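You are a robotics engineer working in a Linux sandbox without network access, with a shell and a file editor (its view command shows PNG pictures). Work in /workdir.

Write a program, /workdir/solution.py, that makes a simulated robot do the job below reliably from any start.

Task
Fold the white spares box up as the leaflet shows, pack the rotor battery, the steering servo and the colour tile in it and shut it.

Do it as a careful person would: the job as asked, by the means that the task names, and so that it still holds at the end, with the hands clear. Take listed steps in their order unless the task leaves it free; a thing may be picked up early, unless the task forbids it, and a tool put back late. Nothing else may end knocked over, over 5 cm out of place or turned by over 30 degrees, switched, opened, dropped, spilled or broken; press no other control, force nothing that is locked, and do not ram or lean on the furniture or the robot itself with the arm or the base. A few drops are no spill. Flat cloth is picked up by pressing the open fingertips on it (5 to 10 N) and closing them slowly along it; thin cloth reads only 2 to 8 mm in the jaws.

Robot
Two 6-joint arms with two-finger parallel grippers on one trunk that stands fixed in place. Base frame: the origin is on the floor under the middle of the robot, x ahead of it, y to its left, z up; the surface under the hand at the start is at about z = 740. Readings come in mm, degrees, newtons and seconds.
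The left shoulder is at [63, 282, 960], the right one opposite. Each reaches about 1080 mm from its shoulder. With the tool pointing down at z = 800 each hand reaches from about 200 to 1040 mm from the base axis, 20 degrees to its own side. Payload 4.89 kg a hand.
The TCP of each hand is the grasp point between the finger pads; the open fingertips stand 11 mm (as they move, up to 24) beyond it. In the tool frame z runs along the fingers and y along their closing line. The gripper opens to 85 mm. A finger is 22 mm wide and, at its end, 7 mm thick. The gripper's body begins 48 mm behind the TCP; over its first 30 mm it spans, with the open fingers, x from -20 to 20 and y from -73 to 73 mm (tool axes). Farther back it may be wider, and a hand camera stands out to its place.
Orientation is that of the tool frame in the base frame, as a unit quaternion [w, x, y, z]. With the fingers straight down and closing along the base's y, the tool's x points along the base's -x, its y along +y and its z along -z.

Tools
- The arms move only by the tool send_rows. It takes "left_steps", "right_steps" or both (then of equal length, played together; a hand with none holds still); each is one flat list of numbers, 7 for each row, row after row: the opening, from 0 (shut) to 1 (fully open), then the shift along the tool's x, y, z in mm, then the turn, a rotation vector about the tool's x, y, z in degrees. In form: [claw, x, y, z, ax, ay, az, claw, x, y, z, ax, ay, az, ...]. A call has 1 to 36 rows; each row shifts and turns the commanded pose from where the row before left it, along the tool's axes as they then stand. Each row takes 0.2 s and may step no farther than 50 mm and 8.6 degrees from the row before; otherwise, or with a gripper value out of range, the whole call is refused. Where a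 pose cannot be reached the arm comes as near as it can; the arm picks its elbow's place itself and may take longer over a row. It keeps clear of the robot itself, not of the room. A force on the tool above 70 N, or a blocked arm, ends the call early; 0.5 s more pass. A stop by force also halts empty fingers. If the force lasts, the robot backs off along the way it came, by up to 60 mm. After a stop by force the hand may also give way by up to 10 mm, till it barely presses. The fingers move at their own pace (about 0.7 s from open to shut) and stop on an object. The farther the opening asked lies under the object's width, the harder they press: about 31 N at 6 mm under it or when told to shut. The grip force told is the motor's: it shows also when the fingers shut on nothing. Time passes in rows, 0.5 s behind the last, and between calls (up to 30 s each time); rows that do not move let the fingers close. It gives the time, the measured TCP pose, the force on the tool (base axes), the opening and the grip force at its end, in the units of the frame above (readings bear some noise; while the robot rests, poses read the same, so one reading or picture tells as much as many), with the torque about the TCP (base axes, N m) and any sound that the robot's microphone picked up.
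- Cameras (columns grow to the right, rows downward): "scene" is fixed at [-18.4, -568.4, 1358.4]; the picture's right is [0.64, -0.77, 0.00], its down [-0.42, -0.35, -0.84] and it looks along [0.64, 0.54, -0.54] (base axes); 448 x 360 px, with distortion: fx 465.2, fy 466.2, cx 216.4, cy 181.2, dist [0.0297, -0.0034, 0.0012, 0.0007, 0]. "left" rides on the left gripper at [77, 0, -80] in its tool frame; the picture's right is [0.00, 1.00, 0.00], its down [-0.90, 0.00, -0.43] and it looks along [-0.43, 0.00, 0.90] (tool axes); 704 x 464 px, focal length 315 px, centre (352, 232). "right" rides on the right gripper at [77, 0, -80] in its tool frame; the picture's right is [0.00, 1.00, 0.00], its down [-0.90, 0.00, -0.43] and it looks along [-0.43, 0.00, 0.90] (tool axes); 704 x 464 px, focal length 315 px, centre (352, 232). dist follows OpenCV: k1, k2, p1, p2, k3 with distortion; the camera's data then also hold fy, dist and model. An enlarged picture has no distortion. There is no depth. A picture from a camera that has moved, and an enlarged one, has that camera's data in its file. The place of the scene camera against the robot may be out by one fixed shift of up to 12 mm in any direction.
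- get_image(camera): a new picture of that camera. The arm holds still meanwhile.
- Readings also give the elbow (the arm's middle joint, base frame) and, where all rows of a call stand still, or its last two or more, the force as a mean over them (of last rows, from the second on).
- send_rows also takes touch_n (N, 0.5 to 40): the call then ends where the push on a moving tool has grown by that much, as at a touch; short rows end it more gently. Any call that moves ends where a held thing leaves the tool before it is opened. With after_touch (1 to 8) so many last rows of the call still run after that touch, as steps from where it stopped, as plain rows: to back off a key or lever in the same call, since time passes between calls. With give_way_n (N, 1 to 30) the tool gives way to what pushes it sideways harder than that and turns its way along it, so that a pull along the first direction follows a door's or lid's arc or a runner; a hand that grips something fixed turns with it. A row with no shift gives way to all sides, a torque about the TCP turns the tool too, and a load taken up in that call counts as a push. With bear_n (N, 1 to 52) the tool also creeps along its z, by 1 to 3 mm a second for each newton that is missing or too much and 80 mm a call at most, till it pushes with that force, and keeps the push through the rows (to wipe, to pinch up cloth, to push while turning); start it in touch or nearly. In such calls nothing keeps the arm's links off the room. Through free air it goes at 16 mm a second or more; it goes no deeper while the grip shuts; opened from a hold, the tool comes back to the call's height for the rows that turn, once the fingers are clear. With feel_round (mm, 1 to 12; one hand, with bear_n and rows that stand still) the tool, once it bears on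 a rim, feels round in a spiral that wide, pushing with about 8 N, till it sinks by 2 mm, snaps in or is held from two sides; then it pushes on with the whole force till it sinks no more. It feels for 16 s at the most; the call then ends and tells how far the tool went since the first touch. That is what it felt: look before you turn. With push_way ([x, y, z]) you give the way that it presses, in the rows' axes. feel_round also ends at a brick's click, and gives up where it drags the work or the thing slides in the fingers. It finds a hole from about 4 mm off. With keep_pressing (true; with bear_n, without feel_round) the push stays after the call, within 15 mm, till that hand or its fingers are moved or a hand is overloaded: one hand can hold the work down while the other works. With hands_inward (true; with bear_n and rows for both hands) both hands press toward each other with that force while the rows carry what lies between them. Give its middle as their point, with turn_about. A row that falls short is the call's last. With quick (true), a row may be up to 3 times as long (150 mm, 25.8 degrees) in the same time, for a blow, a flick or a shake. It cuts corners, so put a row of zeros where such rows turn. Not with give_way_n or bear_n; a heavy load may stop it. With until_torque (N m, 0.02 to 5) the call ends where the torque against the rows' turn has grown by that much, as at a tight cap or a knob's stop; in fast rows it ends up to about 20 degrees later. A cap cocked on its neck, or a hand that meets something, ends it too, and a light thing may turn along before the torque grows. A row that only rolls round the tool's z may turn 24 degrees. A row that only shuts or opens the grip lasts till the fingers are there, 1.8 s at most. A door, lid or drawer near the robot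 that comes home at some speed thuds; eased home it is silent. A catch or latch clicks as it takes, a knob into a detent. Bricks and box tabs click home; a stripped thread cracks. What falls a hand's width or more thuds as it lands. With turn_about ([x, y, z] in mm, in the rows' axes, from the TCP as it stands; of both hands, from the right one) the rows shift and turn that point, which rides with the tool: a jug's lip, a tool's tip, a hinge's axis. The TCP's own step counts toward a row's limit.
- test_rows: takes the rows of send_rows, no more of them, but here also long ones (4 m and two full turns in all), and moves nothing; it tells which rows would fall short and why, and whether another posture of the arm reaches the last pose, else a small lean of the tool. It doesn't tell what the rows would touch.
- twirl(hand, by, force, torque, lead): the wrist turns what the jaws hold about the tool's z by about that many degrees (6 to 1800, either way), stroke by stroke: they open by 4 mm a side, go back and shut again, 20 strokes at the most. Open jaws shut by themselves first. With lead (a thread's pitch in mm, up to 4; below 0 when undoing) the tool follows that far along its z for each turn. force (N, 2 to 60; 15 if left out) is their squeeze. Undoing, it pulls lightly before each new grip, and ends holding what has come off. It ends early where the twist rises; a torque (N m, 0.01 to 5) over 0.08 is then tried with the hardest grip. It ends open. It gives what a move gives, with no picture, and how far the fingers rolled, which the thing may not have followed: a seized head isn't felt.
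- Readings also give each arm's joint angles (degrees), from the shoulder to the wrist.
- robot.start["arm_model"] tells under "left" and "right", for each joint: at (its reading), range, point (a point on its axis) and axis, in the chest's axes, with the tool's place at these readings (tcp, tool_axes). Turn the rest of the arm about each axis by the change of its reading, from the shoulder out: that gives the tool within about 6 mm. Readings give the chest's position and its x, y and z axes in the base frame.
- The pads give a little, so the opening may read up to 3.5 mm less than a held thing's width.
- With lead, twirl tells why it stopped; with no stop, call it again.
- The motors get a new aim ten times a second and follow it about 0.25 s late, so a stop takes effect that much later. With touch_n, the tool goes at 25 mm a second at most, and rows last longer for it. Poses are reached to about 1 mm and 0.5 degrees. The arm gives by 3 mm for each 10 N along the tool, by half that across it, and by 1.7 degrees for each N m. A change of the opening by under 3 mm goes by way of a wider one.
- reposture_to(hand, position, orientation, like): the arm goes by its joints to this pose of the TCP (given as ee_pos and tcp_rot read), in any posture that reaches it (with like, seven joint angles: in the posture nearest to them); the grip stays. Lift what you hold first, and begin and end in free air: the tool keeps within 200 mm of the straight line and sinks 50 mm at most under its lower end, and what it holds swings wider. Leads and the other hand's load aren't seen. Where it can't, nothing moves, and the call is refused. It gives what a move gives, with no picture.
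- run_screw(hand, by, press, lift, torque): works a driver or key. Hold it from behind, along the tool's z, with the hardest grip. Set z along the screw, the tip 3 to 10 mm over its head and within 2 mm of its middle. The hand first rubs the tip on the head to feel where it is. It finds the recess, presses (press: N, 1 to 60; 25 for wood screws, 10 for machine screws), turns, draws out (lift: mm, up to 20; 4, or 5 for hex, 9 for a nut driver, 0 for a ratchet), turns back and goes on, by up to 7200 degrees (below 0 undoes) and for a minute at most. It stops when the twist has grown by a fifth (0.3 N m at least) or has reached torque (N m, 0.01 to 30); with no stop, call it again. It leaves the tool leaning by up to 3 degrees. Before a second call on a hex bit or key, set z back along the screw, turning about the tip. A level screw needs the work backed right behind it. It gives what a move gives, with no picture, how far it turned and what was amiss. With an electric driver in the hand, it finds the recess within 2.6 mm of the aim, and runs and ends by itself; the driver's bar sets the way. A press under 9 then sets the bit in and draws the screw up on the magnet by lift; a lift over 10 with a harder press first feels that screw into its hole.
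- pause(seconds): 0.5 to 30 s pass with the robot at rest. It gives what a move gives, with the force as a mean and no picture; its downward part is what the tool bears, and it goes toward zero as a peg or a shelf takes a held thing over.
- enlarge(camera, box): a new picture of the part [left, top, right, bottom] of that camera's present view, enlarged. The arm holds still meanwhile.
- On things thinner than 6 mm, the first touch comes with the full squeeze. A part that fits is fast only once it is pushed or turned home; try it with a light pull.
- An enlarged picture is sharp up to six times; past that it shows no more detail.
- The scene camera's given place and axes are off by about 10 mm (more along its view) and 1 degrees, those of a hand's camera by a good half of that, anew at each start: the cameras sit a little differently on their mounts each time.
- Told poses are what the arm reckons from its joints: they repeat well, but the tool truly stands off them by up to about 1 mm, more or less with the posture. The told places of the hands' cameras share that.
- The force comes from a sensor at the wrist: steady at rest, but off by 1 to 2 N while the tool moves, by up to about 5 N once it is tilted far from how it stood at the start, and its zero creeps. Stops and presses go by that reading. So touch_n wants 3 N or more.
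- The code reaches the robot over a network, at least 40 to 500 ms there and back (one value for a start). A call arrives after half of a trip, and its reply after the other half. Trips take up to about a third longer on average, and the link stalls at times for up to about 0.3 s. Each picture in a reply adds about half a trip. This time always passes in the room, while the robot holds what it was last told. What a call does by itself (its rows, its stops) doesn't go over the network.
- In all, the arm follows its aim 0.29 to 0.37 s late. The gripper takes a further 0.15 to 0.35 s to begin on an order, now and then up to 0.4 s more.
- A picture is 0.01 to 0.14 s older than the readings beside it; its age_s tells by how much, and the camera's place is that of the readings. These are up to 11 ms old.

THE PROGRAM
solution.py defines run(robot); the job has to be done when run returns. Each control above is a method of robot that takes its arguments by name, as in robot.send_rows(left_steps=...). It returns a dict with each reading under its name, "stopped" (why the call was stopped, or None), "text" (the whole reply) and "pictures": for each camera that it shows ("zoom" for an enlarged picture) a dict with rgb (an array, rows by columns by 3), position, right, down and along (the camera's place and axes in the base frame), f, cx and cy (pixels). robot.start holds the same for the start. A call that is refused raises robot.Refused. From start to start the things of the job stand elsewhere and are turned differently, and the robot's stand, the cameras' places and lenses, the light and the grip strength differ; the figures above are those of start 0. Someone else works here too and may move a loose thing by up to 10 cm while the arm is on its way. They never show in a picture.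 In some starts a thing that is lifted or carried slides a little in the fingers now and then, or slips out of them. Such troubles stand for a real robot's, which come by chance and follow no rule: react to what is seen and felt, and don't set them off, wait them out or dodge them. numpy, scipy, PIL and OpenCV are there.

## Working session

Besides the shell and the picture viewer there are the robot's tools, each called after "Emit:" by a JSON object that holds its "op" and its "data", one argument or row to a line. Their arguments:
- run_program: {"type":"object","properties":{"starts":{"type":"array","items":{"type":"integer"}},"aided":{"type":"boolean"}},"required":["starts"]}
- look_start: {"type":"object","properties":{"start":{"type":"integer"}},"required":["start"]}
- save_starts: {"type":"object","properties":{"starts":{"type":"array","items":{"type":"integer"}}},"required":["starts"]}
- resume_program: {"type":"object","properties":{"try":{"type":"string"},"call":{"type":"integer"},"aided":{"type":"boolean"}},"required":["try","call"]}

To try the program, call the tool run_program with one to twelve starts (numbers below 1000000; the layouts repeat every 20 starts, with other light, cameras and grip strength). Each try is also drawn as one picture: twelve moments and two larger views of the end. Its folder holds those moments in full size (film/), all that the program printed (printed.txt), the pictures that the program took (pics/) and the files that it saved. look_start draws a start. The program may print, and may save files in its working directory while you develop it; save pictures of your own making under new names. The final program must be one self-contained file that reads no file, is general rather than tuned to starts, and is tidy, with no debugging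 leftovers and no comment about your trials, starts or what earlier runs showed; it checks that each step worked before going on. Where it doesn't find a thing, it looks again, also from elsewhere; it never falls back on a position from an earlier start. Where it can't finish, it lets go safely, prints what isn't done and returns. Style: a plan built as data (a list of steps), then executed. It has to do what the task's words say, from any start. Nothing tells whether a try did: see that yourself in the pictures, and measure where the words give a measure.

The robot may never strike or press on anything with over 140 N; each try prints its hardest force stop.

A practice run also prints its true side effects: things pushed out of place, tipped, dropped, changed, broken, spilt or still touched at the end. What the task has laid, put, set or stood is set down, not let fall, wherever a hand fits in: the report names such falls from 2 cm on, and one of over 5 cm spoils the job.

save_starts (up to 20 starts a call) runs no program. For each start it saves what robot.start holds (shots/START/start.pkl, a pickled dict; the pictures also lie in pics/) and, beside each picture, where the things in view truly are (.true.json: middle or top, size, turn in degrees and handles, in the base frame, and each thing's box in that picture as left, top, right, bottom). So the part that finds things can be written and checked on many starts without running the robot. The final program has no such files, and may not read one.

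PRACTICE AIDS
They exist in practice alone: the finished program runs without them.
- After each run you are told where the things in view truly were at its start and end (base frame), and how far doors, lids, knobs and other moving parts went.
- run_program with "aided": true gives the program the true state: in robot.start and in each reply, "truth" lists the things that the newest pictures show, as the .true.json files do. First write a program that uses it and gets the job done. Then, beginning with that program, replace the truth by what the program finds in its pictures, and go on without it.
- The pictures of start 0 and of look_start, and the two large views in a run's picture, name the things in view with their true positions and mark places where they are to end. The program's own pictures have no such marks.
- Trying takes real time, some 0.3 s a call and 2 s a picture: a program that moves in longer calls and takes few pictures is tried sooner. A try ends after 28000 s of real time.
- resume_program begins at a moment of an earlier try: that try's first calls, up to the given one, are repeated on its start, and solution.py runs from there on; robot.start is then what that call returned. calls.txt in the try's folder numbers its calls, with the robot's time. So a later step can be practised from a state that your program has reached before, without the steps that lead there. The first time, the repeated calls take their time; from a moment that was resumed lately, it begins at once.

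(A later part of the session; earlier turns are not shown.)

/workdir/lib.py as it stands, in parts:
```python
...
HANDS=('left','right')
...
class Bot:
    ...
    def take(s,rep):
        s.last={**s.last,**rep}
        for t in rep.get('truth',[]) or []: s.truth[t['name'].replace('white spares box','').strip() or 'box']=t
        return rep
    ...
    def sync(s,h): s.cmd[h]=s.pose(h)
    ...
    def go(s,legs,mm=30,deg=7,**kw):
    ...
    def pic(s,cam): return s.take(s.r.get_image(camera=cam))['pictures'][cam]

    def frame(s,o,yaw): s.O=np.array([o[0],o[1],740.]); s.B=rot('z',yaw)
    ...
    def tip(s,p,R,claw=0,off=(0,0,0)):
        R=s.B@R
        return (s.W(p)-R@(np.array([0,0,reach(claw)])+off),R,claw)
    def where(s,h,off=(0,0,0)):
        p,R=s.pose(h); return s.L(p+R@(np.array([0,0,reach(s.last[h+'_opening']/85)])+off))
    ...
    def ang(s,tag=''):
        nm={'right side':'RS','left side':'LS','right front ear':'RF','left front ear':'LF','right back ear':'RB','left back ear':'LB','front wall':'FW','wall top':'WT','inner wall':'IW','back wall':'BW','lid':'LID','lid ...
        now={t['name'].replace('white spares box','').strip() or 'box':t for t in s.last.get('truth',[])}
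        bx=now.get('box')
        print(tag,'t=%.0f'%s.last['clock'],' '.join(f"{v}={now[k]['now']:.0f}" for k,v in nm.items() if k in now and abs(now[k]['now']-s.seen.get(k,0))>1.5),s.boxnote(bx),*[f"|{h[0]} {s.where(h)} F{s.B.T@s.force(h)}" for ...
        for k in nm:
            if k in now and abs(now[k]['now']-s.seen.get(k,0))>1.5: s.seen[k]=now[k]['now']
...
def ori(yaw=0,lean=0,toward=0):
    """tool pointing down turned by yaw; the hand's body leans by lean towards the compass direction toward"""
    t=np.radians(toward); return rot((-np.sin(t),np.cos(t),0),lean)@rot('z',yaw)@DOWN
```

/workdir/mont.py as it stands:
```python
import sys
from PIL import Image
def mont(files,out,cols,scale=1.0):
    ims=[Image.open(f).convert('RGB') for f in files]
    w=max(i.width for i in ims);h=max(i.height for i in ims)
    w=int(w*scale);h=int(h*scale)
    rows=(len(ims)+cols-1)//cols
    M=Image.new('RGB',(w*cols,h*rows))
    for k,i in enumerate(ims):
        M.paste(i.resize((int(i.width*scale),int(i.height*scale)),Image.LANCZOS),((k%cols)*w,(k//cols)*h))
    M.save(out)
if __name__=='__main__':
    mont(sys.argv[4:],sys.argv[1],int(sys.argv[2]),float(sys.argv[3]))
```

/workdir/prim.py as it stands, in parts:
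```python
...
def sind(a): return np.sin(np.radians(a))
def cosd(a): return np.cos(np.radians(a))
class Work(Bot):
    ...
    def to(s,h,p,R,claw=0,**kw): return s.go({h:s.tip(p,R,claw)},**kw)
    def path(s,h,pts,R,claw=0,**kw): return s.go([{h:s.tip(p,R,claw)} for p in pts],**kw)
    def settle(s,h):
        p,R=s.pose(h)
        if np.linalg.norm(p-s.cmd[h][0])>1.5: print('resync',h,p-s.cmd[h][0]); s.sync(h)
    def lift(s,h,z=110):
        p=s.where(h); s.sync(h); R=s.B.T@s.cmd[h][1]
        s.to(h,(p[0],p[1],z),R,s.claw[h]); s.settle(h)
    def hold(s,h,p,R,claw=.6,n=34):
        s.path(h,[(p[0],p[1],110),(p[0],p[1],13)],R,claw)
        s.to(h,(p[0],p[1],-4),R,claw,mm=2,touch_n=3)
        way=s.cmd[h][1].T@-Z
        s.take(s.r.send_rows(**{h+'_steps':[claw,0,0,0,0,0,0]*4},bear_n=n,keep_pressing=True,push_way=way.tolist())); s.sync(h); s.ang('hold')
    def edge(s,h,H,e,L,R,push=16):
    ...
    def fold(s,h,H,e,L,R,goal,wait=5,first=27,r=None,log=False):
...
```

Emit:
{"op": "resume_program", "data": {
  "try": "017_start3",
  "call": 66,
  "aided": true
}}

```text
start 3: the program ran to its end; ended at 190 s after 19 calls; force stops 0; side effects: fs box is still touched; picture: runs/018_start3/film.png
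truly, at the start (base frame, mm): white spares box middle [553.0, 44.0, 741.0], turned -179.0 degrees; rotor battery middle [646.0, 292.0, 750.0], turned 35.0 degrees; white spares box inside top [553.0, 42.0, 743.0], turned -179.0 degrees; steering servo middle [459.0, 267.0, 750.0], turned 69.0 degrees; colour tile middle [447.0, -289.0, 749.0], turned 167.0 degrees; white spares box left lid wing middle [665.0, -143.0, 741.0], turned to 0.0 degrees (shut 90.0, open 0.0); white spares box lid flap middle [556.0, -227.0, 741.0], turned to 0.0 degrees (shut 90.0, open 0.0); white spares box lid middle [555.0, -142.0, 741.0], turned to -0.0 degrees (shut 90.0, open 0.0); white spares box left back ear middle [674.0, -50.0, 741.0], turned to 0.0 degrees (shut 90.0, open 0.0); white spares box inner wall middle [551.0, 192.0, 741.0], turned to 0.0 degrees (shut 90.0, open 0.0); white spares box wall top middle [551.0, 166.0, 741.0], turned to -0.0 degrees (shut 90.0, open 0.0); white spares box back wall middle [554.0, -52.0, 741.0], turned to -0.0 degrees (shut 90.0, open 0.0); white spares box front wall middle [552.0, 139.0, 741.0], turned to -0.0 degrees (shut 90.0, open 0.0); white spares box right lid wing middle [445.0, -146.0, 741.0], turned to 0.0 degrees (shut 90.0, open 0.0); white spares box right front ear middle [432.0, 140.0, 741.0], turned to -0.0 degrees (shut 90.0, open 0.0); white spares box left front ear middle [672.0, 142.0, 741.0], turned to -0.0 degrees (shut 90.0, open 0.0)
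truly, at the end (base frame, mm): white spares box middle [556.0, 45.0, 741.0], turned -179.0 degrees; rotor battery middle [646.0, 292.0, 750.0], turned 35.0 degrees; white spares box inside top [556.0, 44.0, 743.0], turned -179.0 degrees; steering servo middle [459.0, 267.0, 750.0], turned 69.0 degrees; colour tile middle [447.0, -289.0, 749.0], turned 167.0 degrees; white spares box back wall middle [558.0, -50.0, 742.0], turned to 0.6 degrees (shut 90.0, open 0.0); white spares box right back ear middle [487.0, -28.0, 765.0], turned to 81.4 degrees (shut 90.0, open 0.0); white spares box left back ear middle [627.0, -25.0, 765.0], turned to 82.6 degrees (shut 90.0, open 0.0); white spares box inner wall middle [555.0, 126.0, 797.0], turned to 38.5 degrees (shut 90.0, open 0.0); white spares box right side middle [460.0, 44.0, 765.0], turned to 90.2 degrees (shut 90.0, open 0.0); white spares box left side middle [652.0, 47.0, 765.0], turned to 90.2 degrees (shut 90.0, open 0.0); white spares box wall top middle [554.0, 146.0, 781.0], turned to 56.4 degrees (shut 90.0, open 0.0); white spares box front wall middle [555.0, 132.0, 760.0], turned to 50.2 degrees (shut 90.0, open 0.0); white spares box right front ear middle [488.0, 114.0, 765.0], turned to 87.4 degrees (shut 90.0, open 0.0); white spares box left front ear middle [622.0, 116.0, 765.0], turned to 87.4 degrees (shut 90.0, open 0.0); white spares box lid middle [559.0, -140.0, 742.0], turned to -0.2 degrees (shut 90.0, open 0.0)
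truly, parts that move: white spares box left lid wing turns from 90 (shut) to 0 (open) degrees: 0 at the start, 0 to 0 on the way, 0 at the end; white spares box lid flap turns from 90 (shut) to 0 (open) degrees: 0 at the start, 0 to 0 on the way, 0 at the end; white spares box lid turns from 90 (shut) to 0 (open) degrees: -0 at the start, -0.2 to -0 on the way, -0.2 at the end; white spares box left back ear turns from 90 (shut) to 0 (open) degrees: 0 at the start, 0 to 82.6 on the way, 82.6 at the end; white spares box inner wall turns from 90 (shut) to 0 (open) degrees: 0 at the start, -0.9 to 67.9 on the way, 38.5 at the end; white spares box wall top turns from 90 (shut) to 0 (open) degrees: -0 at the start, -0 to 97.9 on the way, 56.4 at the end; white spares box back wall turns from 90 (shut) to 0 (open) degrees: -0 at the start, -0 to 0.8 on the way, 0.6 at the end; white spares box front wall turns from 90 (shut) to 0 (open) degrees: -0 at the start, -0 to 90.6 on the way, 50.2 at the end
jam t=174 RS=90 LS=90 RF=90 LF=90 RB=81 LB=83 FW=89 WT=96 IW=63 box[   1.     0.4    1.  -179.     0. ] |l [-0.2 64.4 23.5] F[  1.1 -10.6   2.6] |r [ -0.6 -24.9   5.9] F[-4.1 -0.9 33.1] 
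z23.5 o18.5 t=176   |l [-0.2 64.6 23.6] F[  1.5 -10.9   0.4] |r [ -0.6 -24.8   5.8] F[-4.  -0.9 33.2] 
z25 o18.5 t=177   |l [-0.3 64.9 23.6] F[  2.8 -11.   -3.8] |r [ -0.6 -24.6   5.8] F[-4.3 -0.1 33. ] 
z26.5 o18.5 t=178   |l [-0.5 65.2 23.6] F[ 0.8 -8.4 -6. ] |r [ -0.6 -24.4   5.8] F[-4.1  0.4 33.1] 
z28 o18.5 t=179 IW=65  |l [-0.5 65.3 24. ] F[ 1.8 -9.4 -9.8] |r [ -0.7 -24.    6.1] F[-4.   0.8 33.4] 
z29.5 o18.5 t=180 WT=94  |l [-0.5 65.3 25.1] F[  1.6  -9.3 -11.1] |r [ -0.7 -23.8   6.4] F[-4.   1.4 33.9] 
z27 o18.0 t=182 IW=67  |l [-0.5 65.6 24. ] F[ 1.7 -8.2 -8.8] |r [ -0.7 -23.7   6. ] F[-3.6  2.1 33. ] 
z24 o18.0 t=183   |l [-0.4 65.8 24. ] F[-0.2 -5.2 -2. ] |r [ -0.7 -23.5   6. ] F[-3.6  1.8 32.9] 
z21 o18.0 t=184   |l [-0.5 65.8 24. ] F[-1.2 -4.3  5.9] |r [ -0.7 -23.5   6. ] F[-3.6  2.1 32.6] 
z18 o18.0 t=186   |l [-0.4 65.8 24. ] F[-4.2 -3.1 13.2] |r [ -0.8 -23.5   6.1] F[-3.4  2.  32.3] 
z15 o18.0 t=187   |l [-0.4 65.8 24. ] F[-2.3 -2.7 18.7] |r [ -0.9 -23.5   6.1] F[-3.6  2.  32.3] 
taken
opened t=189 WT=89 IW=54  |l [-0.8 68.  18. ] F[-0.6 -2.8  0.6] |r [ -0.7 -23.5   6. ] F[-3.6  2.  32.6] 
up t=190 RF=87 LF=87 FW=50 WT=56 IW=38  |l [ -0.7  68.8 120.5] F[-0.2 -0.1 -0.7] |r [ -0.7 -23.5   6. ] F[-3.8  1.6 32.9]
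```

```bash
cd /workdir && ls runs/018_start3/pics && python3 mont.py v/a.png 3 0.65 $(ls runs/018_start3/pics/*right.png | tail -4) $(ls runs/018_start3/pics/*left.png | tail -3 | head -2)
```

```text
094_right.json
094_right.png
095_left.json
095_left.png
102_right.json
102_right.png
103_left.json
103_left.png
109_right.json
109_right.png
110_left.json
110_left.png
114_right.json
114_right.png
```

View /workdir/v/a.png

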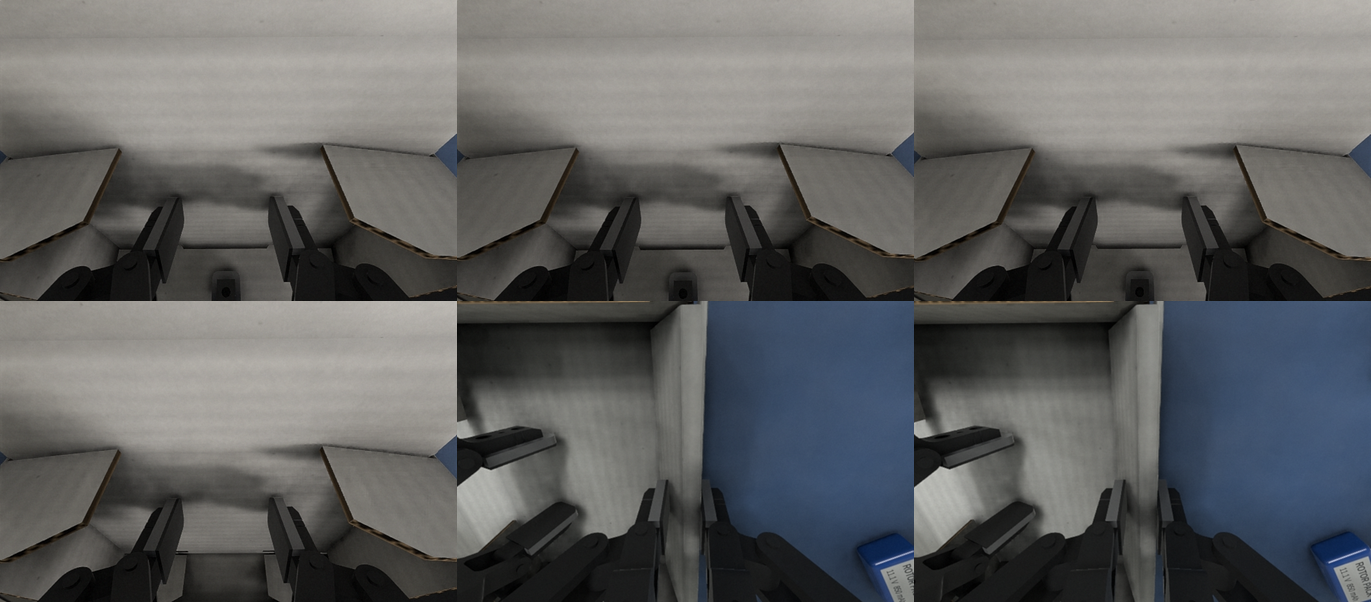

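```bash
cd /workdir && grep " 15[0-3]\." runs/017_start3/calls.txt; cat >> prim.py <<'EOF'
    def roll4(s,h,land=78,r=28):
        D=lambda a: cosd(a)*V+sind(a)*Z
        H=np.array([0,71.5,1.5]); C=np.array([0,67,45.3])
        def at(c,d,o,lean=0):
            k=np.interp(d+lean,[172,188],[6,0])
            return {h:s.tip(c+k*D(d)+D(-lean)*(k+o/2),ori(0,lean,90),o/85)}
        def leg(fw,th,lean=0):
            d=fw+th
            return at(H+47.1*D(fw)+6.8*D(fw+th-10)+r*D(d)+1.5*D(d-90),d,52,lean)
        q=r-(71.5+47.1*cosd(land)-6.8-67)
        def piv(d,o): return at(C+q*D(d)+3*D(d-90),d,o)
        s.go({h:s.tip((0,195,90),ori(0,15,90),52/85)})
        s.go([leg(20,25,15),leg(35,35,15)]); s.ang('at')
        for grp in([leg(45,42,10),leg(55,48,5),leg(65,55),leg(72,64)],[leg(land-2,78),leg(land,92)],[leg(land,106)],[piv(200,46)],[piv(215,40)],[piv(230,31)],[piv(245,23)],[piv(258,16)],[piv(270,9)]):
            s.go(grp,mm=6); s.ang(f'r o{s.last[h+"_opening"]} g{s.last[h+"_grip_force"]}')
        R=ori(0); z=45.3-q
        s.to(h,(0,68.3,z),R,0); s.ang(f'squeeze o{s.last[h+"_opening"]}')
        for dz in(4,8,12):
            s.to(h,(0,68.3,z-dz),R,0,mm=1); s.ang(f'down o{s.last[h+"_opening"]}')
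        s.pic('right')
        s.to(h,(0,68.3,z-6),R,.6); s.ang('opened')
        s.to(h,(0,68,120),R,.6); s.ang('up')
EOF
cat > e.py <<'EOF'
def run(robot):
    b=Work(robot); b.frame((555,43.6),0.8); b.claw={'left':0,'right':.6}; b.show=['left']
    b.pic('left')
    b.roll4('left')
    b.pic('left')
EOF
cat lib.py prim.py e.py > solution.py
```

```text
54 151.8 s send_rows
```

Emit:
{"op": "resume_program", "data": {
  "try": "017_start3",
  "call": 54,
  "aided": true
}}

```text
start 3: the program ran to its end; ended at 183 s after 20 calls; force stops 0; side effects: fs box is still touched; picture: runs/019_start3/film.png
truly, at the start (base frame, mm): white spares box middle [553.0, 44.0, 741.0], turned -179.0 degrees; rotor battery middle [646.0, 292.0, 750.0], turned 35.0 degrees; white spares box inside top [553.0, 42.0, 743.0], turned -179.0 degrees; steering servo middle [459.0, 267.0, 750.0], turned 69.0 degrees; colour tile middle [447.0, -289.0, 749.0], turned 167.0 degrees; white spares box left lid wing middle [665.0, -143.0, 741.0], turned to 0.0 degrees (shut 90.0, open 0.0); white spares box lid flap middle [556.0, -227.0, 741.0], turned to 0.0 degrees (shut 90.0, open 0.0); white spares box lid middle [555.0, -142.0, 741.0], turned to -0.0 degrees (shut 90.0, open 0.0); white spares box left back ear middle [674.0, -50.0, 741.0], turned to 0.0 degrees (shut 90.0, open 0.0); white spares box inner wall middle [551.0, 192.0, 741.0], turned to 0.0 degrees (shut 90.0, open 0.0); white spares box wall top middle [551.0, 166.0, 741.0], turned to -0.0 degrees (shut 90.0, open 0.0); white spares box back wall middle [554.0, -52.0, 741.0], turned to -0.0 degrees (shut 90.0, open 0.0); white spares box front wall middle [552.0, 139.0, 741.0],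 turned to -0.0 degrees (shut 90.0, open 0.0); white spares box right lid wing middle [445.0, -146.0, 741.0], turned to 0.0 degrees (shut 90.0, open 0.0); white spares box right front ear middle [432.0, 140.0, 741.0], turned to -0.0 degrees (shut 90.0, open 0.0); white spares box left front ear middle [672.0, 142.0, 741.0], turned to -0.0 degrees (shut 90.0, open 0.0)
truly, at the end (base frame, mm): white spares box middle [556.0, 44.0, 741.0], turned -179.0 degrees; rotor battery middle [646.0, 292.0, 750.0], turned 35.0 degrees; white spares box inside top [556.0, 43.0, 743.0], turned -179.0 degrees; steering servo middle [459.0, 267.0, 750.0], turned 69.0 degrees; colour tile middle [447.0, -289.0, 749.0], turned 167.0 degrees; white spares box back wall middle [557.0, -51.0, 741.0], turned to 0.2 degrees (shut 90.0, open 0.0); white spares box right back ear middle [487.0, -29.0, 765.0], turned to 81.4 degrees (shut 90.0, open 0.0); white spares box left back ear middle [627.0, -26.0, 765.0], turned to 82.6 degrees (shut 90.0, open 0.0); white spares box inner wall middle [555.0, 125.0, 797.0], turned to 47.5 degrees (shut 90.0, open 0.0); white spares box right side middle [460.0, 43.0, 765.0], turned to 90.0 degrees (shut 90.0, open 0.0); white spares box left side middle [653.0, 46.0, 765.0], turned to 90.0 degrees (shut 90.0, open 0.0); white spares box wall top middle [555.0, 145.0, 781.0], turned to 48.9 degrees (shut 90.0, open 0.0); white spares box front wall middle [555.0, 131.0, 760.0], turned to 50.8 degrees (shut 90.0, open 0.0); white spares box right front ear middle [488.0, 113.0, 765.0], turned to 87.3 degrees (shut 90.0, open 0.0); white spares box left front ear middle [623.0, 115.0, 765.0], turned to 87.3 degrees (shut 90.0, open 0.0); white spares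 box lid middle [558.0, -141.0, 742.0], turned to -0.1 degrees (shut 90.0, open 0.0)
truly, parts that move: white spares box left lid wing turns from 90 (shut) to 0 (open) degrees: 0 at the start, 0 to 0 on the way, 0 at the end; white spares box lid flap turns from 90 (shut) to 0 (open) degrees: 0 at the start, 0 to 0 on the way, 0 at the end; white spares box lid turns from 90 (shut) to 0 (open) degrees: -0 at the start, -0.1 to -0 on the way, -0.1 at the end; white spares box left back ear turns from 90 (shut) to 0 (open) degrees: 0 at the start, 0 to 82.6 on the way, 82.6 at the end; white spares box inner wall turns from 90 (shut) to 0 (open) degrees: 0 at the start, -0.9 to 83.2 on the way, 47.5 at the end; white spares box wall top turns from 90 (shut) to 0 (open) degrees: -0 at the start, -0 to 93.1 on the way, 48.9 at the end; white spares box back wall turns from 90 (shut) to 0 (open) degrees: -0 at the start, -0 to 0.2 on the way, 0.2 at the end; white spares box front wall turns from 90 (shut) to 0 (open) degrees: -0 at the start, -0 to 88.6 on the way, 50.8 at the end
at t=157 RS=84 LS=84 RF=80 LF=80 RB=81 LB=83 FW=40 WT=32 box[   1.     0.4    1.  -179.     0. ] |l [ -0.8 157.7  57.3] F[-0.9  0.1 -0.7] 
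r o51.6 g0.0 t=161 RF=87 LF=87 FW=76 WT=50 IW=6  |l [-0.  91.1 76.5] F[0.4 1.3 0.2] 
r o52.1 g0.8 t=162 RF=89 LF=89 FW=83 WT=72 IW=10  |l [ 0.3 73.4 59.2] F[-0.7  0.2  4.8] 
r o52.1 g0.5 t=164 RS=89 LS=89 WT=89  |l [ 0.6 72.1 49.2] F[0.5 0.1 4.4] 
r o47.5 g2.2 t=165 WT=93 IW=13  |l [ 0.3 68.2 45.3] F[-0.9 -1.6  9.7] 
r o41.3 g1.8 t=168 WT=84 IW=36  |l [ 0.7 67.2 40. ] F[-0.5 -1.4  9.1] 
r o32.4 g2.5 t=169 FW=85 WT=79 IW=54  |l [ 1.  65.3 35.2] F[-0.1 -3.6  8.1] 
r o24.7 g3.5 t=170 FW=87 WT=81 IW=66  |l [ 0.8 64.6 29.5] F[ 1.1 -6.9  2.2] 
r o17.5 g3.5 t=172 WT=85 IW=76  |l [ 0.7 65.4 26.4] F[ 0.8 -5.6  1.2] 
r o15.6 g19.4 t=174 WT=83 IW=82  |l [ 0.5 65.9 26.2] F[ 0.3 -5.6  3.3] 
squeeze o15.6 t=175   |l [ 0.5 66.  26.2] F[ 0.1 -5.4  3.8] 
down o15.6 t=176   |l [ 0.5 66.  26.2] F[-2.9 -2.6 13.4] 
down o15.1 t=178   |l [ 0.6 66.1 26.2] F[-4.4 -1.7 21.8] 
down o15.1 t=179   |l [ 0.6 66.1 26.1] F[-7.4 -0.5 32.1] 
opened t=181 WT=77 IW=68  |l [-0.2 68.1 18.8] F[-0.  -1.6  0.9] 
up t=182 LF=87 FW=51 WT=49 IW=48  |l [ -0.6  68.2 119.8] F[-0.3 -0.3 -0.6]
```

```bash
cd /workdir && sed -i "s/b.roll4('left')/b.roll4('left',land=69,r=31)/" e.py && sed -i "s/\[leg(45,42,10),leg(55,48,5),leg(65,55),leg(72,64)\]/[leg(45,42,10),leg(55,50,5),leg(land-8,58),leg(land-4,67)]/; s/\[leg(land,106)\]/[leg(land,183-land)]/" prim.py && cat lib.py prim.py e.py > solution.py
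```

```text
(no output)
```

Emit:
{"op": "resume_program", "data": {
  "try": "017_start3",
  "call": 54,
  "aided": true
}}

```text
start 3: the program ran to its end; ended at 183 s after 20 calls; force stops 0; side effects: fs box is still touched; picture: runs/020_start3/film.png
truly, at the start (base frame, mm): white spares box middle [553.0, 44.0, 741.0], turned -179.0 degrees; rotor battery middle [646.0, 292.0, 750.0], turned 35.0 degrees; white spares box inside top [553.0, 42.0, 743.0], turned -179.0 degrees; steering servo middle [459.0, 267.0, 750.0], turned 69.0 degrees; colour tile middle [447.0, -289.0, 749.0], turned 167.0 degrees; white spares box left lid wing middle [665.0, -143.0, 741.0], turned to 0.0 degrees (shut 90.0, open 0.0); white spares box lid flap middle [556.0, -227.0, 741.0], turned to 0.0 degrees (shut 90.0, open 0.0); white spares box lid middle [555.0, -142.0, 741.0], turned to -0.0 degrees (shut 90.0, open 0.0); white spares box left back ear middle [674.0, -50.0, 741.0], turned to 0.0 degrees (shut 90.0, open 0.0); white spares box inner wall middle [551.0, 192.0, 741.0], turned to 0.0 degrees (shut 90.0, open 0.0); white spares box wall top middle [551.0, 166.0, 741.0], turned to -0.0 degrees (shut 90.0, open 0.0); white spares box back wall middle [554.0, -52.0, 741.0], turned to -0.0 degrees (shut 90.0, open 0.0); white spares box front wall middle [552.0, 139.0, 741.0], turned to -0.0 degrees (shut 90.0, open 0.0); white spares box right lid wing middle [445.0, -146.0, 741.0], turned to 0.0 degrees (shut 90.0, open 0.0); white spares box right front ear middle [432.0, 140.0, 741.0], turned to -0.0 degrees (shut 90.0, open 0.0); white spares box left front ear middle [672.0, 142.0, 741.0], turned to -0.0 degrees (shut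 90.0, open 0.0)
truly, at the end (base frame, mm): white spares box middle [556.0, 44.0, 741.0], turned -179.0 degrees; rotor battery middle [646.0, 292.0, 750.0], turned 35.0 degrees; white spares box inside top [556.0, 43.0, 743.0], turned -179.0 degrees; steering servo middle [459.0, 267.0, 750.0], turned 69.0 degrees; colour tile middle [447.0, -289.0, 749.0], turned 167.0 degrees; white spares box back wall middle [557.0, -51.0, 741.0], turned to 0.2 degrees (shut 90.0, open 0.0); white spares box right back ear middle [487.0, -29.0, 765.0], turned to 81.4 degrees (shut 90.0, open 0.0); white spares box left back ear middle [627.0, -26.0, 765.0], turned to 82.6 degrees (shut 90.0, open 0.0); white spares box wall top middle [555.0, 113.0, 789.0], turned to 79.9 degrees (shut 90.0, open 0.0); white spares box inner wall middle [555.0, 109.0, 767.0], turned to 99.1 degrees (shut 90.0, open 0.0); white spares box right side middle [460.0, 43.0, 765.0], turned to 90.6 degrees (shut 90.0, open 0.0); white spares box left side middle [652.0, 46.0, 765.0], turned to 90.6 degrees (shut 90.0, open 0.0); white spares box front wall middle [555.0, 116.0, 765.0], turned to 89.5 degrees (shut 90.0, open 0.0); white spares box lid middle [558.0, -141.0, 742.0], turned to -0.1 degrees (shut 90.0, open 0.0); white spares box right lid wing middle [449.0, -145.0, 742.0], turned to -0.0 degrees (shut 90.0, open 0.0); white spares box left lid wing middle [668.0, -143.0, 742.0], turned to -0.0 degrees (shut 90.0, open 0.0)
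truly, parts that move: white spares box left lid wing turns from 90 (shut) to 0 (open) degrees: 0 at the start, 0 to 0 on the way, -0 at the end; white spares box lid flap turns from 90 (shut) to 0 (open) degrees: 0 at the start, 0 to 0 on the way, 0 at the end; white spares box lid turns from 90 (shut) to 0 (open) degrees: -0 at the start, -0.1 to -0 on the way, -0.1 at the end; white spares box left back ear turns from 90 (shut) to 0 (open) degrees: 0 at the start, 0 to 82.6 on the way, 82.6 at the end; white spares box inner wall turns from 90 (shut) to 0 (open) degrees: 0 at the start, 0 to 109.9 on the way, 99.1 at the end; white spares box wall top turns from 90 (shut) to 0 (open) degrees: -0 at the start, -0 to 95 on the way, 79.9 at the end; white spares box back wall turns from 90 (shut) to 0 (open) degrees: -0 at the start, -0 to 0.2 on the way, 0.2 at the end; white spares box front wall turns from 90 (shut) to 0 (open) degrees: -0 at the start, -0 to 90 on the way, 89.5 at the end
at t=157 RS=84 LS=84 RF=80 LF=80 RB=81 LB=83 FW=40 WT=32 box[   1.     0.4    1.  -179.     0. ] |l [ -0.7 158.8  59.8] F[-0.8  0.1 -0.5] 
r o51.6 g0.0 t=160 RF=86 LF=86 FW=70 WT=53 IW=7  |l [ 0.5 96.3 78.6] F[0.8 1.6 0.7] 
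r o52.1 g0.4 t=162 FW=72 WT=77 IW=9  |l [ 0.  79.7 62.7] F[-1.   0.9  3.6] 
r o53.3 g2.4 t=164 RS=90 LS=90 RF=89 LF=89 WT=95 IW=12  |l [ 0.2 74.9 48.9] F[-1.9 -1.3  7.9] 
r o48.5 g4.1 t=165 IW=14  |l [-0.  71.3 47.8] F[-0.8 -3.5 13.4] 
r o43.7 g6.6 t=167 WT=91 IW=18  |l [ 0.3 67.9 46.7] F[-1.8 -6.6 20.1] 
r o33.6 g9.7 t=168 FW=75 WT=69 IW=50  |l [ 0.4 68.1 44.5] F[-2.9  0.7 24.8] 
r o27.1 g17.2 t=170 FW=82 WT=34 IW=98  |l [ 0.7 66.2 39.2] F[-1.4 -2.5 19.2] 
r o20.9 g1.4 t=172 FW=87 WT=66 IW=86  |l [-0.4 64.9 30.2] F[ 2.  -2.5  2.1] stopped in row 1 (left hand): the held thing left 
r o11.5 g9.9 t=174 FW=89 WT=71 IW=102  |l [-0.5 67.6 28.5] F[ 0.  -6.6  1.8] 
squeeze o10.3 t=175 IW=108  |l [-0.5 68.2 28.5] F[-0.3 -5.7  1.1] 
down o9.1 t=176 IW=110  |l [-0.5 68.5 28.2] F[-3.5 -2.  12.7] 
down o9.6 t=178 WT=75 IW=106  |l [-0.5 68.5 27.7] F[-5.4 -0.9 20.1] 
down o9.6 t=179 WT=80 IW=100  |l [-0.2 68.5 26.6] F[-7.2 -0.3 27. ]  heard: click, click
opened t=181   |l [ 0.4 69.8 22.6] F[ 0.1 -0.4  0. ] 
up t=183   |l [  0.3  68.7 119.2] F[ 0.1 -0.5 -0.7]
```

```bash
cd /workdir
tail -3 runs/020_start3/calls.txt; cat > e.py <<'EOF'
def run(robot):
    b=Work(robot); b.frame((555.5,44),0.9); b.claw={'left':.6,'right':.6}; b.show=['left']
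    b.pic('left'); h='left'; R=ori(0)
    b.to(h,(0,68,70),R); b.to(h,(0,68,54),R); b.to(h,(0,68,44),R,mm=2,touch_n=4); b.ang('touch')
    b.take(robot.send_rows(left_steps=[0]*7*6,bear_n=30)); b.sync(h); b.ang('press')
    b.lift('left',130); b.ang('up')
    b.lift('right',130)
    Rh=ori(-90,22,90); Rf=ori(0); b.show=['right']
    b.go({'right':b.tip((-160,-220,130),Rf)})
    b.go({'left':b.tip((0,-148,130),Rh,.6)})
    b.pic('scene'); b.pic('right')
    b.hold('left',(0,-148),Rh)
    b.fold('right',(-92,-203,0),-U,39,Rf,152,first=38)
    b.path('right',[(-130,-300,120),(150,-300,120)],Rf)
    b.fold('right',(92,-203,0),U,39,Rf,152,first=38)
    b.path('right',[(100,-310,120)],Rf)
    b.fold('right',(0,-251.7,0),-V,39.3,ori(90),174,first=38)
    b.pic('right'); b.ang('end')
EOF
cat lib.py prim.py e.py > solution.py
```

```text
72 181.1 s send_rows
73 182.6 s send_rows
74 182.6 s get_image
```

Emit:
{"op": "resume_program", "data": {
  "try": "020_start3",
  "call": 74,
  "aided": true
}}

```text
start 3: the program ran to its end; ended at 293 s after 48 calls; force stops 0; side effects: fs box lid is still touched; picture: runs/021_start3/film.png
truly, at the start (base frame, mm): white spares box middle [553.0, 44.0, 741.0], turned -179.0 degrees; rotor battery middle [646.0, 292.0, 750.0], turned 35.0 degrees; white spares box inside top [553.0, 42.0, 743.0], turned -179.0 degrees; steering servo middle [459.0, 267.0, 750.0], turned 69.0 degrees; colour tile middle [447.0, -289.0, 749.0], turned 167.0 degrees; white spares box left lid wing middle [665.0, -143.0, 741.0], turned to 0.0 degrees (shut 90.0, open 0.0); white spares box lid flap middle [556.0, -227.0, 741.0], turned to 0.0 degrees (shut 90.0, open 0.0); white spares box lid middle [555.0, -142.0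, 741.0], turned to -0.0 degrees (shut 90.0, open 0.0); white spares box left back ear middle [674.0, -50.0, 741.0], turned to 0.0 degrees (shut 90.0, open 0.0); white spares box inner wall middle [551.0, 192.0, 741.0], turned to 0.0 degrees (shut 90.0, open 0.0); white spares box wall top middle [551.0, 166.0, 741.0], turned to -0.0 degrees (shut 90.0, open 0.0); white spares box back wall middle [554.0, -52.0, 741.0], turned to -0.0 degrees (shut 90.0, open 0.0); white spares box front wall middle [552.0, 139.0, 741.0], turned to -0.0 degrees (shut 90.0, open 0.0); white spares box right lid wing middle [445.0, -146.0, 741.0], turned to 0.0 degrees (shut 90.0, open 0.0); white spares box right front ear middle [432.0, 140.0, 741.0], turned to -0.0 degrees (shut 90.0, open 0.0); white spares box left front ear middle [672.0, 142.0, 741.0], turned to -0.0 degrees (shut 90.0, open 0.0)
truly, at the end (base frame, mm): white spares box middle [558.0, 44.0, 742.0], turned -179.0 degrees; rotor battery middle [646.0, 292.0, 750.0], turned 35.0 degrees; white spares box inside top [558.0, 42.0, 743.0], turned -179.0 degrees; steering servo middle [459.0, 267.0, 750.0], turned 69.0 degrees; colour tile middle [447.0, -289.0, 749.0], turned 167.0 degrees; white spares box back wall middle [560.0, -51.0, 741.0], turned to -0.2 degrees (shut 90.0, open 0.0); white spares box lid middle [562.0, -141.0, 741.0], turned to 0.2 degrees (shut 90.0, open 0.0); white spares box right back ear middle [489.0, -30.0, 765.0], turned to 81.3 degrees (shut 90.0, open 0.0); white spares box left back ear middle [629.0, -26.0, 765.0], turned to 82.5 degrees (shut 90.0, open 0.0); white spares box right lid wing middle [469.0, -146.0, 759.0], turned to 85.9 degrees (shut 90.0, open 0.0); white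 spares box left lid wing middle [655.0, -142.0, 759.0], turned to 86.3 degrees (shut 90.0, open 0.0); white spares box lid flap middle [563.0, -204.0, 760.0], turned to 100.2 degrees (shut 90.0, open 0.0); white spares box right side middle [462.0, 42.0, 765.0], turned to 90.6 degrees (shut 90.0, open 0.0); white spares box left side middle [654.0, 46.0, 765.0], turned to 90.6 degrees (shut 90.0, open 0.0); white spares box inner wall middle [557.0, 109.0, 765.0], turned to 89.7 degrees (shut 90.0, open 0.0); white spares box wall top middle [557.0, 113.0, 789.0], turned to 89.4 degrees (shut 90.0, open 0.0)
truly, parts that move: white spares box left lid wing turns from 90 (shut) to 0 (open) degrees: 0 at the start, 0 to 147.9 on the way, 86.3 at the end; white spares box lid flap turns from 90 (shut) to 0 (open) degrees: 0 at the start, 0 to 170.2 on the way, 100.2 at the end; white spares box lid turns from 90 (shut) to 0 (open) degrees: -0 at the start, -0.2 to 0.2 on the way, 0.2 at the end; white spares box left back ear turns from 90 (shut) to 0 (open) degrees: 0 at the start, 0 to 82.6 on the way, 82.5 at the end; white spares box inner wall turns from 90 (shut) to 0 (open) degrees: 0 at the start, 0 to 109.9 on the way, 89.7 at the end; white spares box wall top turns from 90 (shut) to 0 (open) degrees: -0 at the start, -0 to 95 on the way, 89.4 at the end; white spares box back wall turns from 90 (shut) to 0 (open) degrees: -0 at the start, -0.2 to 0.2 on the way, -0.2 at the end; white spares box front wall turns from 90 (shut) to 0 (open) degrees: -0 at the start, -0 to 90.2 on the way, 89.4 at the end
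touch t=187 RS=91 LS=91 RF=90 LF=90 RB=81 LB=83 FW=90 WT=80 IW=99 box[   0.5   -0.     1.  -179.     0. ] |l [-0.6 68.2 51.1] F[-0.  -0.1  0.2] stopped in row 5 (left hand): the force on the too
press t=189 WT=89 IW=90  |l [-0.5 67.1 49.6] F[-8.5 -0.4 29.6] 
resync left [  0.7   1.9 -12.1]
up t=190   |l [  0.1  69.  117.9] F[-0.2 -0.1 -0.6] 
hold t=204   |r [-161.3 -219.5  130. ] F[-0.2  0.2 -0.2] 
  edge 4 -7.0 13.6 [-140.6 -203.5   -0.2] -0.1
first t=216 RW=28  |r [-134.3 -204.5   18.2] F[-14.8  -0.3   1.7] 
second t=218 RW=8  |r [-146.3 -203.9    0.1] F[-0.3 -0.3  0. ] 
over t=223 RW=147  |r [ -76.  -203.7   18.2] F[-2.1  0.1  3.2] 
held t=229   |r [ -75.9 -203.7   18. ] F[-2.   0.   2.7] 
rest t=233 RW=86  |r [-117.6 -203.5   98.2] F[-0.6  0.  -0.2] 
  edge 0 -2.5 15.5 [ 145.2 -204.3    0.4] -0.2
first t=244 LW=35 box[   2.5   -0.     2.  -179.     0. ] |r [ 138.4 -204.3   22.3] F[11.8 -2.4  2.5] 
second t=246 LW=13  |r [ 151.1 -202.7    0.2] F[-0.5  0.   0. ] 
over t=252 LW=147  |r [  82.  -203.8   18.5] F[0.4 0.3 3.7] 
held t=257   |r [  81.7 -203.9   18.1] F[0.3 0.5 3. ] 
rest t=261 LW=86  |r [ 123.3 -202.5   99.1] F[-0.1  0.  -0.8] 
  edge 3 -5.8 16.2 [   0.  -301.9   -0.1] -0.3
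first t=275 FL=33  |r [  -0.  -295.8   20.7] F[ -1.  -17.1   4.5] 
second t=277 FL=11  |r [   0.1 -308.     0.6] F[-0.6  0.  -0.2] 
over t=283 FL=170  |r [  -0.  -233.1    7.9] F[-0.4 -0.4  2.7] 
held t=289   |r [  -0.  -233.1    7.7] F[-0.4  0.1  2.6] 
rest t=293 FL=100  |r [  -0.1 -280.3   99. ] F[-0.4  0.  -1.1] 
end t=293   |r [  -0.1 -280.3   99. ] F[-0.4  0.  -1.1]
```

```bash
cd /workdir && tail -1 runs/021_start3/calls.txt; cat >> prim.py <<'EOF'
    def raise_back(s,h):
        R=ori(90); e=-V; L=181.7
        H,z0,P=s.edge(h,np.array([0,-71.5,0]),e,L,R,push=7); H=H+Z*z0; print('H',H)
        rad=(P-H)@e-11
        pts=[H+e*(rad*cosd(a)+11+1.5*sind(a))+Z*(rad*sind(a)-.4-np.interp(a,[35,70],[0,18])) for a in np.linspace(0,90,31)[1:]]
        for i in range(0,30,5): s.path(h,pts[i:i+5],R); s.ang('  b')
    def lidpt(s,L,r=112,bw=90):
        return np.array([0,-71.5-47.1*cosd(bw),1.5+47.1*sind(bw)])+r*(V*sind(L)+Z*cosd(L))+1.5*(Z*sind(L)-V*cosd(L))-11*V
EOF
cat > e.py <<'EOF'
def run(robot):
    b=Work(robot); b.frame((558,44),1.3); b.claw={'left':.6,'right':0}; b.show=['left']
    b.pic('scene'); b.pic('right')
    b.lift('left',130); b.settle('left')
    Rh=ori(-90,25,90); R=ori(90)
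    b.go({'left':b.tip((0,10,130),Rh,.6)})
    b.hold('left',(0,10),Rh); b.show=['right']
    b.raise_back('right')
    b.path('right',[b.lidpt(L) for in_ in [0] for L in (0,8,16,24,30)],R); b.ang('lid30')
    b.pic('scene')
    b.sync('left'); b.path('left',[(0,25,40),(0,50,75),(0,120,85)],Rh,.6); b.settle('left'); b.path('left',[(0,110,60),(0,88,30)],Rh,0); b.show=HANDS; b.ang('stop')
    for Ls in((38,46,54),(60,66),(70,73),(76,79),(82,85),(88,90),(91,92)):
        b.path('right',[b.lidpt(L) for L in Ls],R,mm=8); b.ang(f'L{Ls[-1]}')
    b.take(robot.pause(seconds=3)); b.pic('scene')
    b.path('right',[b.lidpt(88)],R); b.ang('88'); b.lift('right',160); b.ang('free')
    b.lift('left',160)
    b.take(robot.pause(seconds=10)); b.pic('right'); b.ang('end')
EOF
cat lib.py prim.py e.py > solution.py
```

```text
122 292.9 s get_image
```

Emit:
{"op": "resume_program", "data": {
  "try": "021_start3",
  "call": 122,
  "aided": true
}}

```text
start 3: the program ran to its end; ended at 352 s after 34 calls; force stops 0; side effects: none; picture: runs/022_start3/film.png
truly, at the start (base frame, mm): white spares box middle [553.0, 44.0, 741.0], turned -179.0 degrees; rotor battery middle [646.0, 292.0, 750.0], turned 35.0 degrees; white spares box inside top [553.0, 42.0, 743.0], turned -179.0 degrees; steering servo middle [459.0, 267.0, 750.0], turned 69.0 degrees; colour tile middle [447.0, -289.0, 749.0], turned 167.0 degrees; white spares box left lid wing middle [665.0, -143.0, 741.0], turned to 0.0 degrees (shut 90.0, open 0.0); white spares box lid flap middle [556.0, -227.0, 741.0], turned to 0.0 degrees (shut 90.0, open 0.0); white spares box lid middle [555.0, -142.0, 741.0], turned to -0.0 degrees (shut 90.0, open 0.0); white spares box left back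 ear middle [674.0, -50.0, 741.0], turned to 0.0 degrees (shut 90.0, open 0.0); white spares box inner wall middle [551.0, 192.0, 741.0], turned to 0.0 degrees (shut 90.0, open 0.0); white spares box wall top middle [551.0, 166.0, 741.0], turned to -0.0 degrees (shut 90.0, open 0.0); white spares box back wall middle [554.0, -52.0, 741.0], turned to -0.0 degrees (shut 90.0, open 0.0); white spares box front wall middle [552.0, 139.0, 741.0], turned to -0.0 degrees (shut 90.0, open 0.0); white spares box right lid wing middle [445.0, -146.0, 741.0], turned to 0.0 degrees (shut 90.0, open 0.0); white spares box right front ear middle [432.0, 140.0, 741.0], turned to -0.0 degrees (shut 90.0, open 0.0); white spares box left front ear middle [672.0, 142.0, 741.0], turned to -0.0 degrees (shut 90.0, open 0.0)
truly, at the end (base frame, mm): white spares box middle [557.0, 92.0, 741.0], turned -179.0 degrees; rotor battery middle [646.0, 292.0, 750.0], turned 35.0 degrees; white spares box inside top [557.0, 90.0, 743.0], turned -179.0 degrees; steering servo middle [459.0, 267.0, 750.0], turned 69.0 degrees; colour tile middle [447.0, -289.0, 749.0], turned 167.0 degrees; white spares box wall top middle [556.0, 161.0, 789.0], turned to 89.9 degrees (shut 90.0, open 0.0); white spares box inner wall middle [556.0, 157.0, 765.0], turned to 89.3 degrees (shut 90.0, open 0.0); white spares box front wall middle [556.0, 164.0, 765.0], turned to 89.4 degrees (shut 90.0, open 0.0); white spares box right back ear middle [488.0, 18.0, 765.0], turned to 81.0 degrees (shut 90.0, open 0.0); white spares box left back ear middle [629.0, 22.0, 765.0], turned to 82.1 degrees (shut 90.0, open 0.0); white spares box right side middle [461.0, 90.0, 765.0], turned to 89.6 degrees (shut 90.0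, open 0.0); white spares box left side middle [654.0, 94.0, 765.0], turned to 90.0 degrees (shut 90.0, open 0.0); white spares box back wall middle [559.0, -3.0, 744.0], turned to 5.0 degrees (shut 90.0, open 0.0); white spares box lid middle [561.0, -87.0, 773.0], turned to 18.9 degrees (shut 90.0, open 0.0); white spares box right lid wing middle [468.0, -85.0, 790.0], turned to 85.9 degrees (shut 90.0, open 0.0); white spares box left lid wing middle [654.0, -81.0, 790.0], turned to 86.2 degrees (shut 90.0, open 0.0)
truly, parts that move: white spares box left lid wing turns from 90 (shut) to 0 (open) degrees: 0 at the start, 0 to 147.9 on the way, 86.2 at the end; white spares box lid flap turns from 90 (shut) to 0 (open) degrees: 0 at the start, 0 to 170.2 on the way, 99.8 at the end; white spares box lid turns from 90 (shut) to 0 (open) degrees: -0 at the start, -0.2 to 47.5 on the way, 18.9 at the end; white spares box left back ear turns from 90 (shut) to 0 (open) degrees: 0 at the start, 0 to 83 on the way, 82.1 at the end; white spares box inner wall turns from 90 (shut) to 0 (open) degrees: 0 at the start, 0 to 99.1 on the way, 89.3 at the end; white spares box wall top turns from 90 (shut) to 0 (open) degrees: -0 at the start, -0 to 89.9 on the way, 89.9 at the end; white spares box back wall turns from 90 (shut) to 0 (open) degrees: -0 at the start, -0.2 to 21.9 on the way, 5 at the end; white spares box front wall turns from 90 (shut) to 0 (open) degrees: -0 at the start, -0 to 90.2 on the way, 89.4 at the end
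hold t=302 RS=91 LS=90 RB=81 LB=82 FW=89 WT=89 IW=90 FL=100 RW=86 box[   0.    0.    1. -179.    0.] |l [-0.7  9.5  7. ] F[-5.5  0.3 33.7] 
  edge 0 -2.5 7.7 [  -0.3 -263.9   -0.3] -0.2
H [  0.  -71.6  -0.2]
  b t=309 BW=9 LID=8 LW=86  |r [   0.1 -257.2   45.3] F[-1.1 -3.2 -0.8] 
  b t=311 BW=18 LID=15  |r [   0.6 -239.    88.9] F[-1.2 -3.1 -0.4] 
  b t=313 BW=22 LID=29  |r [   0.7 -210.6  121.9] F[ 0.  -3.5  1.1] 
  b t=315 LID=48  |r [   0.7 -174.1  142.2] F[-1.6 -2.1  0.3] 
  b t=316 BW=4 LID=18  |r [   1.1 -130.9  154.5] F[-0.5 -0.5 -0.7] 
  b t=318   |r [  0.9 -84.4 160.5] F[-0.4 -0.3 -0.4] 
lid30 t=320   |r [  0.7 -28.2 146.7] F[-0.7 -0.4 -0.3] 
stop t=323  box[   0.1   48.     1.  -179.     0. ] |l [-0.4 86.8 29.9] F[-0.6 -1.2 -0.6] |r [  1.3 -28.1 146.3] F[-0.3 -0.3 -0.1] 
L54 t=326   |l [-0.5 86.6 29.8] F[-0.5 -1.  -0.5] |r [ -1.2   7.7 116.6] F[-0.1 -0.6 -0.3] 
L66 t=327   |l [-0.5 86.7 29.8] F[-0.4 -0.9 -0.6] |r [-1.3 19.5 96.5] F[-0.5 -0.4 -0.3] 
L73 t=328   |l [-0.5 86.6 29.8] F[-0.7 -0.8 -0.5] |r [-1.4 24.3 84.2] F[-0.5 -0.3 -0.1] 
L79 t=330   |l [-0.5 86.6 29.8] F[-0.7 -0.7 -0.8] |r [-1.3 26.8 72.6] F[-0.2 -0.4 -0.1] 
L85 t=331   |l [-0.5 86.6 29.8] F[-0.8 -0.6 -0.9] |r [-1.2 28.9 61.1] F[-0.1 -0.4 -0.2] 
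L90 t=332   |l [-0.5 86.6 29.8] F[-0.6 -0.8 -0.7] |r [-1.5 29.  51.6] F[-0.2 -0.5 -0.3] 
L92 t=333   |l [-0.4 86.6 29.8] F[-1.  -0.7 -0.9] |r [-1.1 28.7 47.3] F[-0.3 -0.2  0.1] 
88 t=338   |l [-0.5 86.6 29.8] F[-0.4 -0.9 -0.9] |r [-1.2 28.9 55.6] F[-0.7 -0.2 -0.3] 
free t=339   |l [-0.5 86.6 29.8] F[-1.  -1.5 -1.2] |r [ -1.5  28.7 159.7] F[-0.6 -0.6 -0.3] 
end t=352   |l [ -0.8  86.7 159.3] F[-0.6 -1.2 -1. ] |r [ -1.4  28.8 159.7] F[-0.4  0.  -0.5]
```

```bash
cd /workdir && cat >> prim.py <<'EOF'
    def raise_back(s,h):
        R=ori(90); e=-V; L=181.7
        H,z0,P=s.edge(h,np.array([0,-71.5,0]),e,L,R,push=6); H=H+Z*z0
        rad=(P-H)@e-11
        pts=[H+e*(rad*cosd(a)+11+1.5*sind(a))+Z*(rad*sind(a)-.4) for a in np.linspace(0,38,14)[1:]]
        s.path(h,pts,R); s.ang('first')
        s.path(h,[pts[-1]+e*50,H+e*(L+25)+Z*40],R,mm=12); s.ang('second')
        R=ori(90,35,-90); cor=11*np.array([0,-cosd(35),-sind(35)])
        s.go([{h:s.tip(H+e*(L+6)+Z*15+cor,R)}]); s.ang('under')
        D=lambda a: e*cosd(a)+Z*sind(a)
        up=np.array([0,-sind(35),cosd(35)])
        pts=[]
        for a in np.linspace(6,90,22):
            res=np.interp(a,[6,25,55,90],[8,6,20,45])
            c=H+Z*1.5+L*D(a)-res*up if a<55 else H+Z*1.5+(L-res)*D(a)+1.5*D(a-90)
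            pts.append(c+cor)
        for i in range(0,22,4): s.path(h,pts[i:i+4],R); s.ang('  b')
        fw=[s.lidc(a,90)+cor for a in(8,16,22)]
        s.path(h,fw,R); s.ang('lid'); s.take(s.r.pause(seconds=5))
        s.path(h,fw[::-1]+pts[::-1][:11]+[pts[11]+e*50],R); s.ang('rest')
    def lidc(s,L,r=112,bw=90):
        return np.array([0,-71.5-47.1*cosd(bw),1.5+47.1*sind(bw)])+r*(V*sind(L)+Z*cosd(L))+1.5*(Z*sind(L)-V*cosd(L))
    def shut(s,h,g):
        def leg(L,r,bw,lean): return {h:s.tip(s.lidc(L,r,bw)+11*np.array([0,-cosd(lean),-sind(lean)]),ori(90,lean,-90))}
        s.go([leg(-50,105,40,40)]); s.ang('at')
        s.go([leg(b-90+3,105,b,np.interp(b,[40,90],[40,25])) for b in(50,60,70,80,90)]); s.ang('up')
        for Ls in((12,20,28,36),(44,52,60),(66,)):
            s.go([leg(L,105,90,np.interp(L,[0,50],[25,0])) for L in Ls],mm=10); s.ang(f'L{Ls[-1]}')
        s.pic('scene'); s.pic(g)
        s.sync(g); p=s.where(g); s.to(g,p+Z*25+V*10,s.B.T@s.cmd[g][1]); s.settle(g); s.to(g,p+Z*60+V*70,s.B.T@s.cmd[g][1]); s.ang('let go')
        for Ls in((70,73),(76,79),(82,85),(88,90),(91,92)):
            s.go([leg(L,105,90,0) for L in Ls],mm=8); s.ang(f'L{Ls[-1]}')
        s.take(s.r.pause(seconds=3)); s.pic(g)
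        s.go([leg(88,105,90,0)]); s.ang('88'); s.go([leg(80,105,90,0)]); s.ang('80'); s.lift(h,160); s.ang('free')
    def hold(s,h,p,R,claw=.6,n=34,z=3):
        s.path(h,[(p[0],p[1],110),(p[0],p[1],z+10)],R,claw)
        s.to(h,(p[0],p[1],z-7),R,claw,mm=2,touch_n=3)
        way=s.cmd[h][1].T@-Z
        s.take(s.r.send_rows(**{h+'_steps':[claw,0,0,0,0,0,0]*4},bear_n=n,keep_pressing=True,push_way=way.tolist())); s.sync(h); s.ang('hold')
EOF
cat > e.py <<'EOF'
def run(robot):
    b=Work(robot); b.frame((558,44),1.3); b.claw={'left':.6,'right':0}; b.show=['left']
    b.pic('scene'); b.pic('right')
    b.lift('left',130); b.settle('left')
    Rh=ori(-90,25,90); R=ori(90)
    b.go({'left':b.tip((0,10,130),Rh,.6)})
    b.hold('left',(0,10),Rh); b.show=['right']
    b.raise_back('right')
    if b.truth['back wall']['now']<30: return
    b.lift('left',100); b.show=HANDS
    b.hold('left',(0,74),ori(-90,20,90),0,25,50)
    b.shut('right','left')
    b.take(robot.pause(seconds=10)); b.pic('right'); b.ang('end')
EOF
cat lib.py prim.py e.py > solution.py
```

```text
(no output)
```

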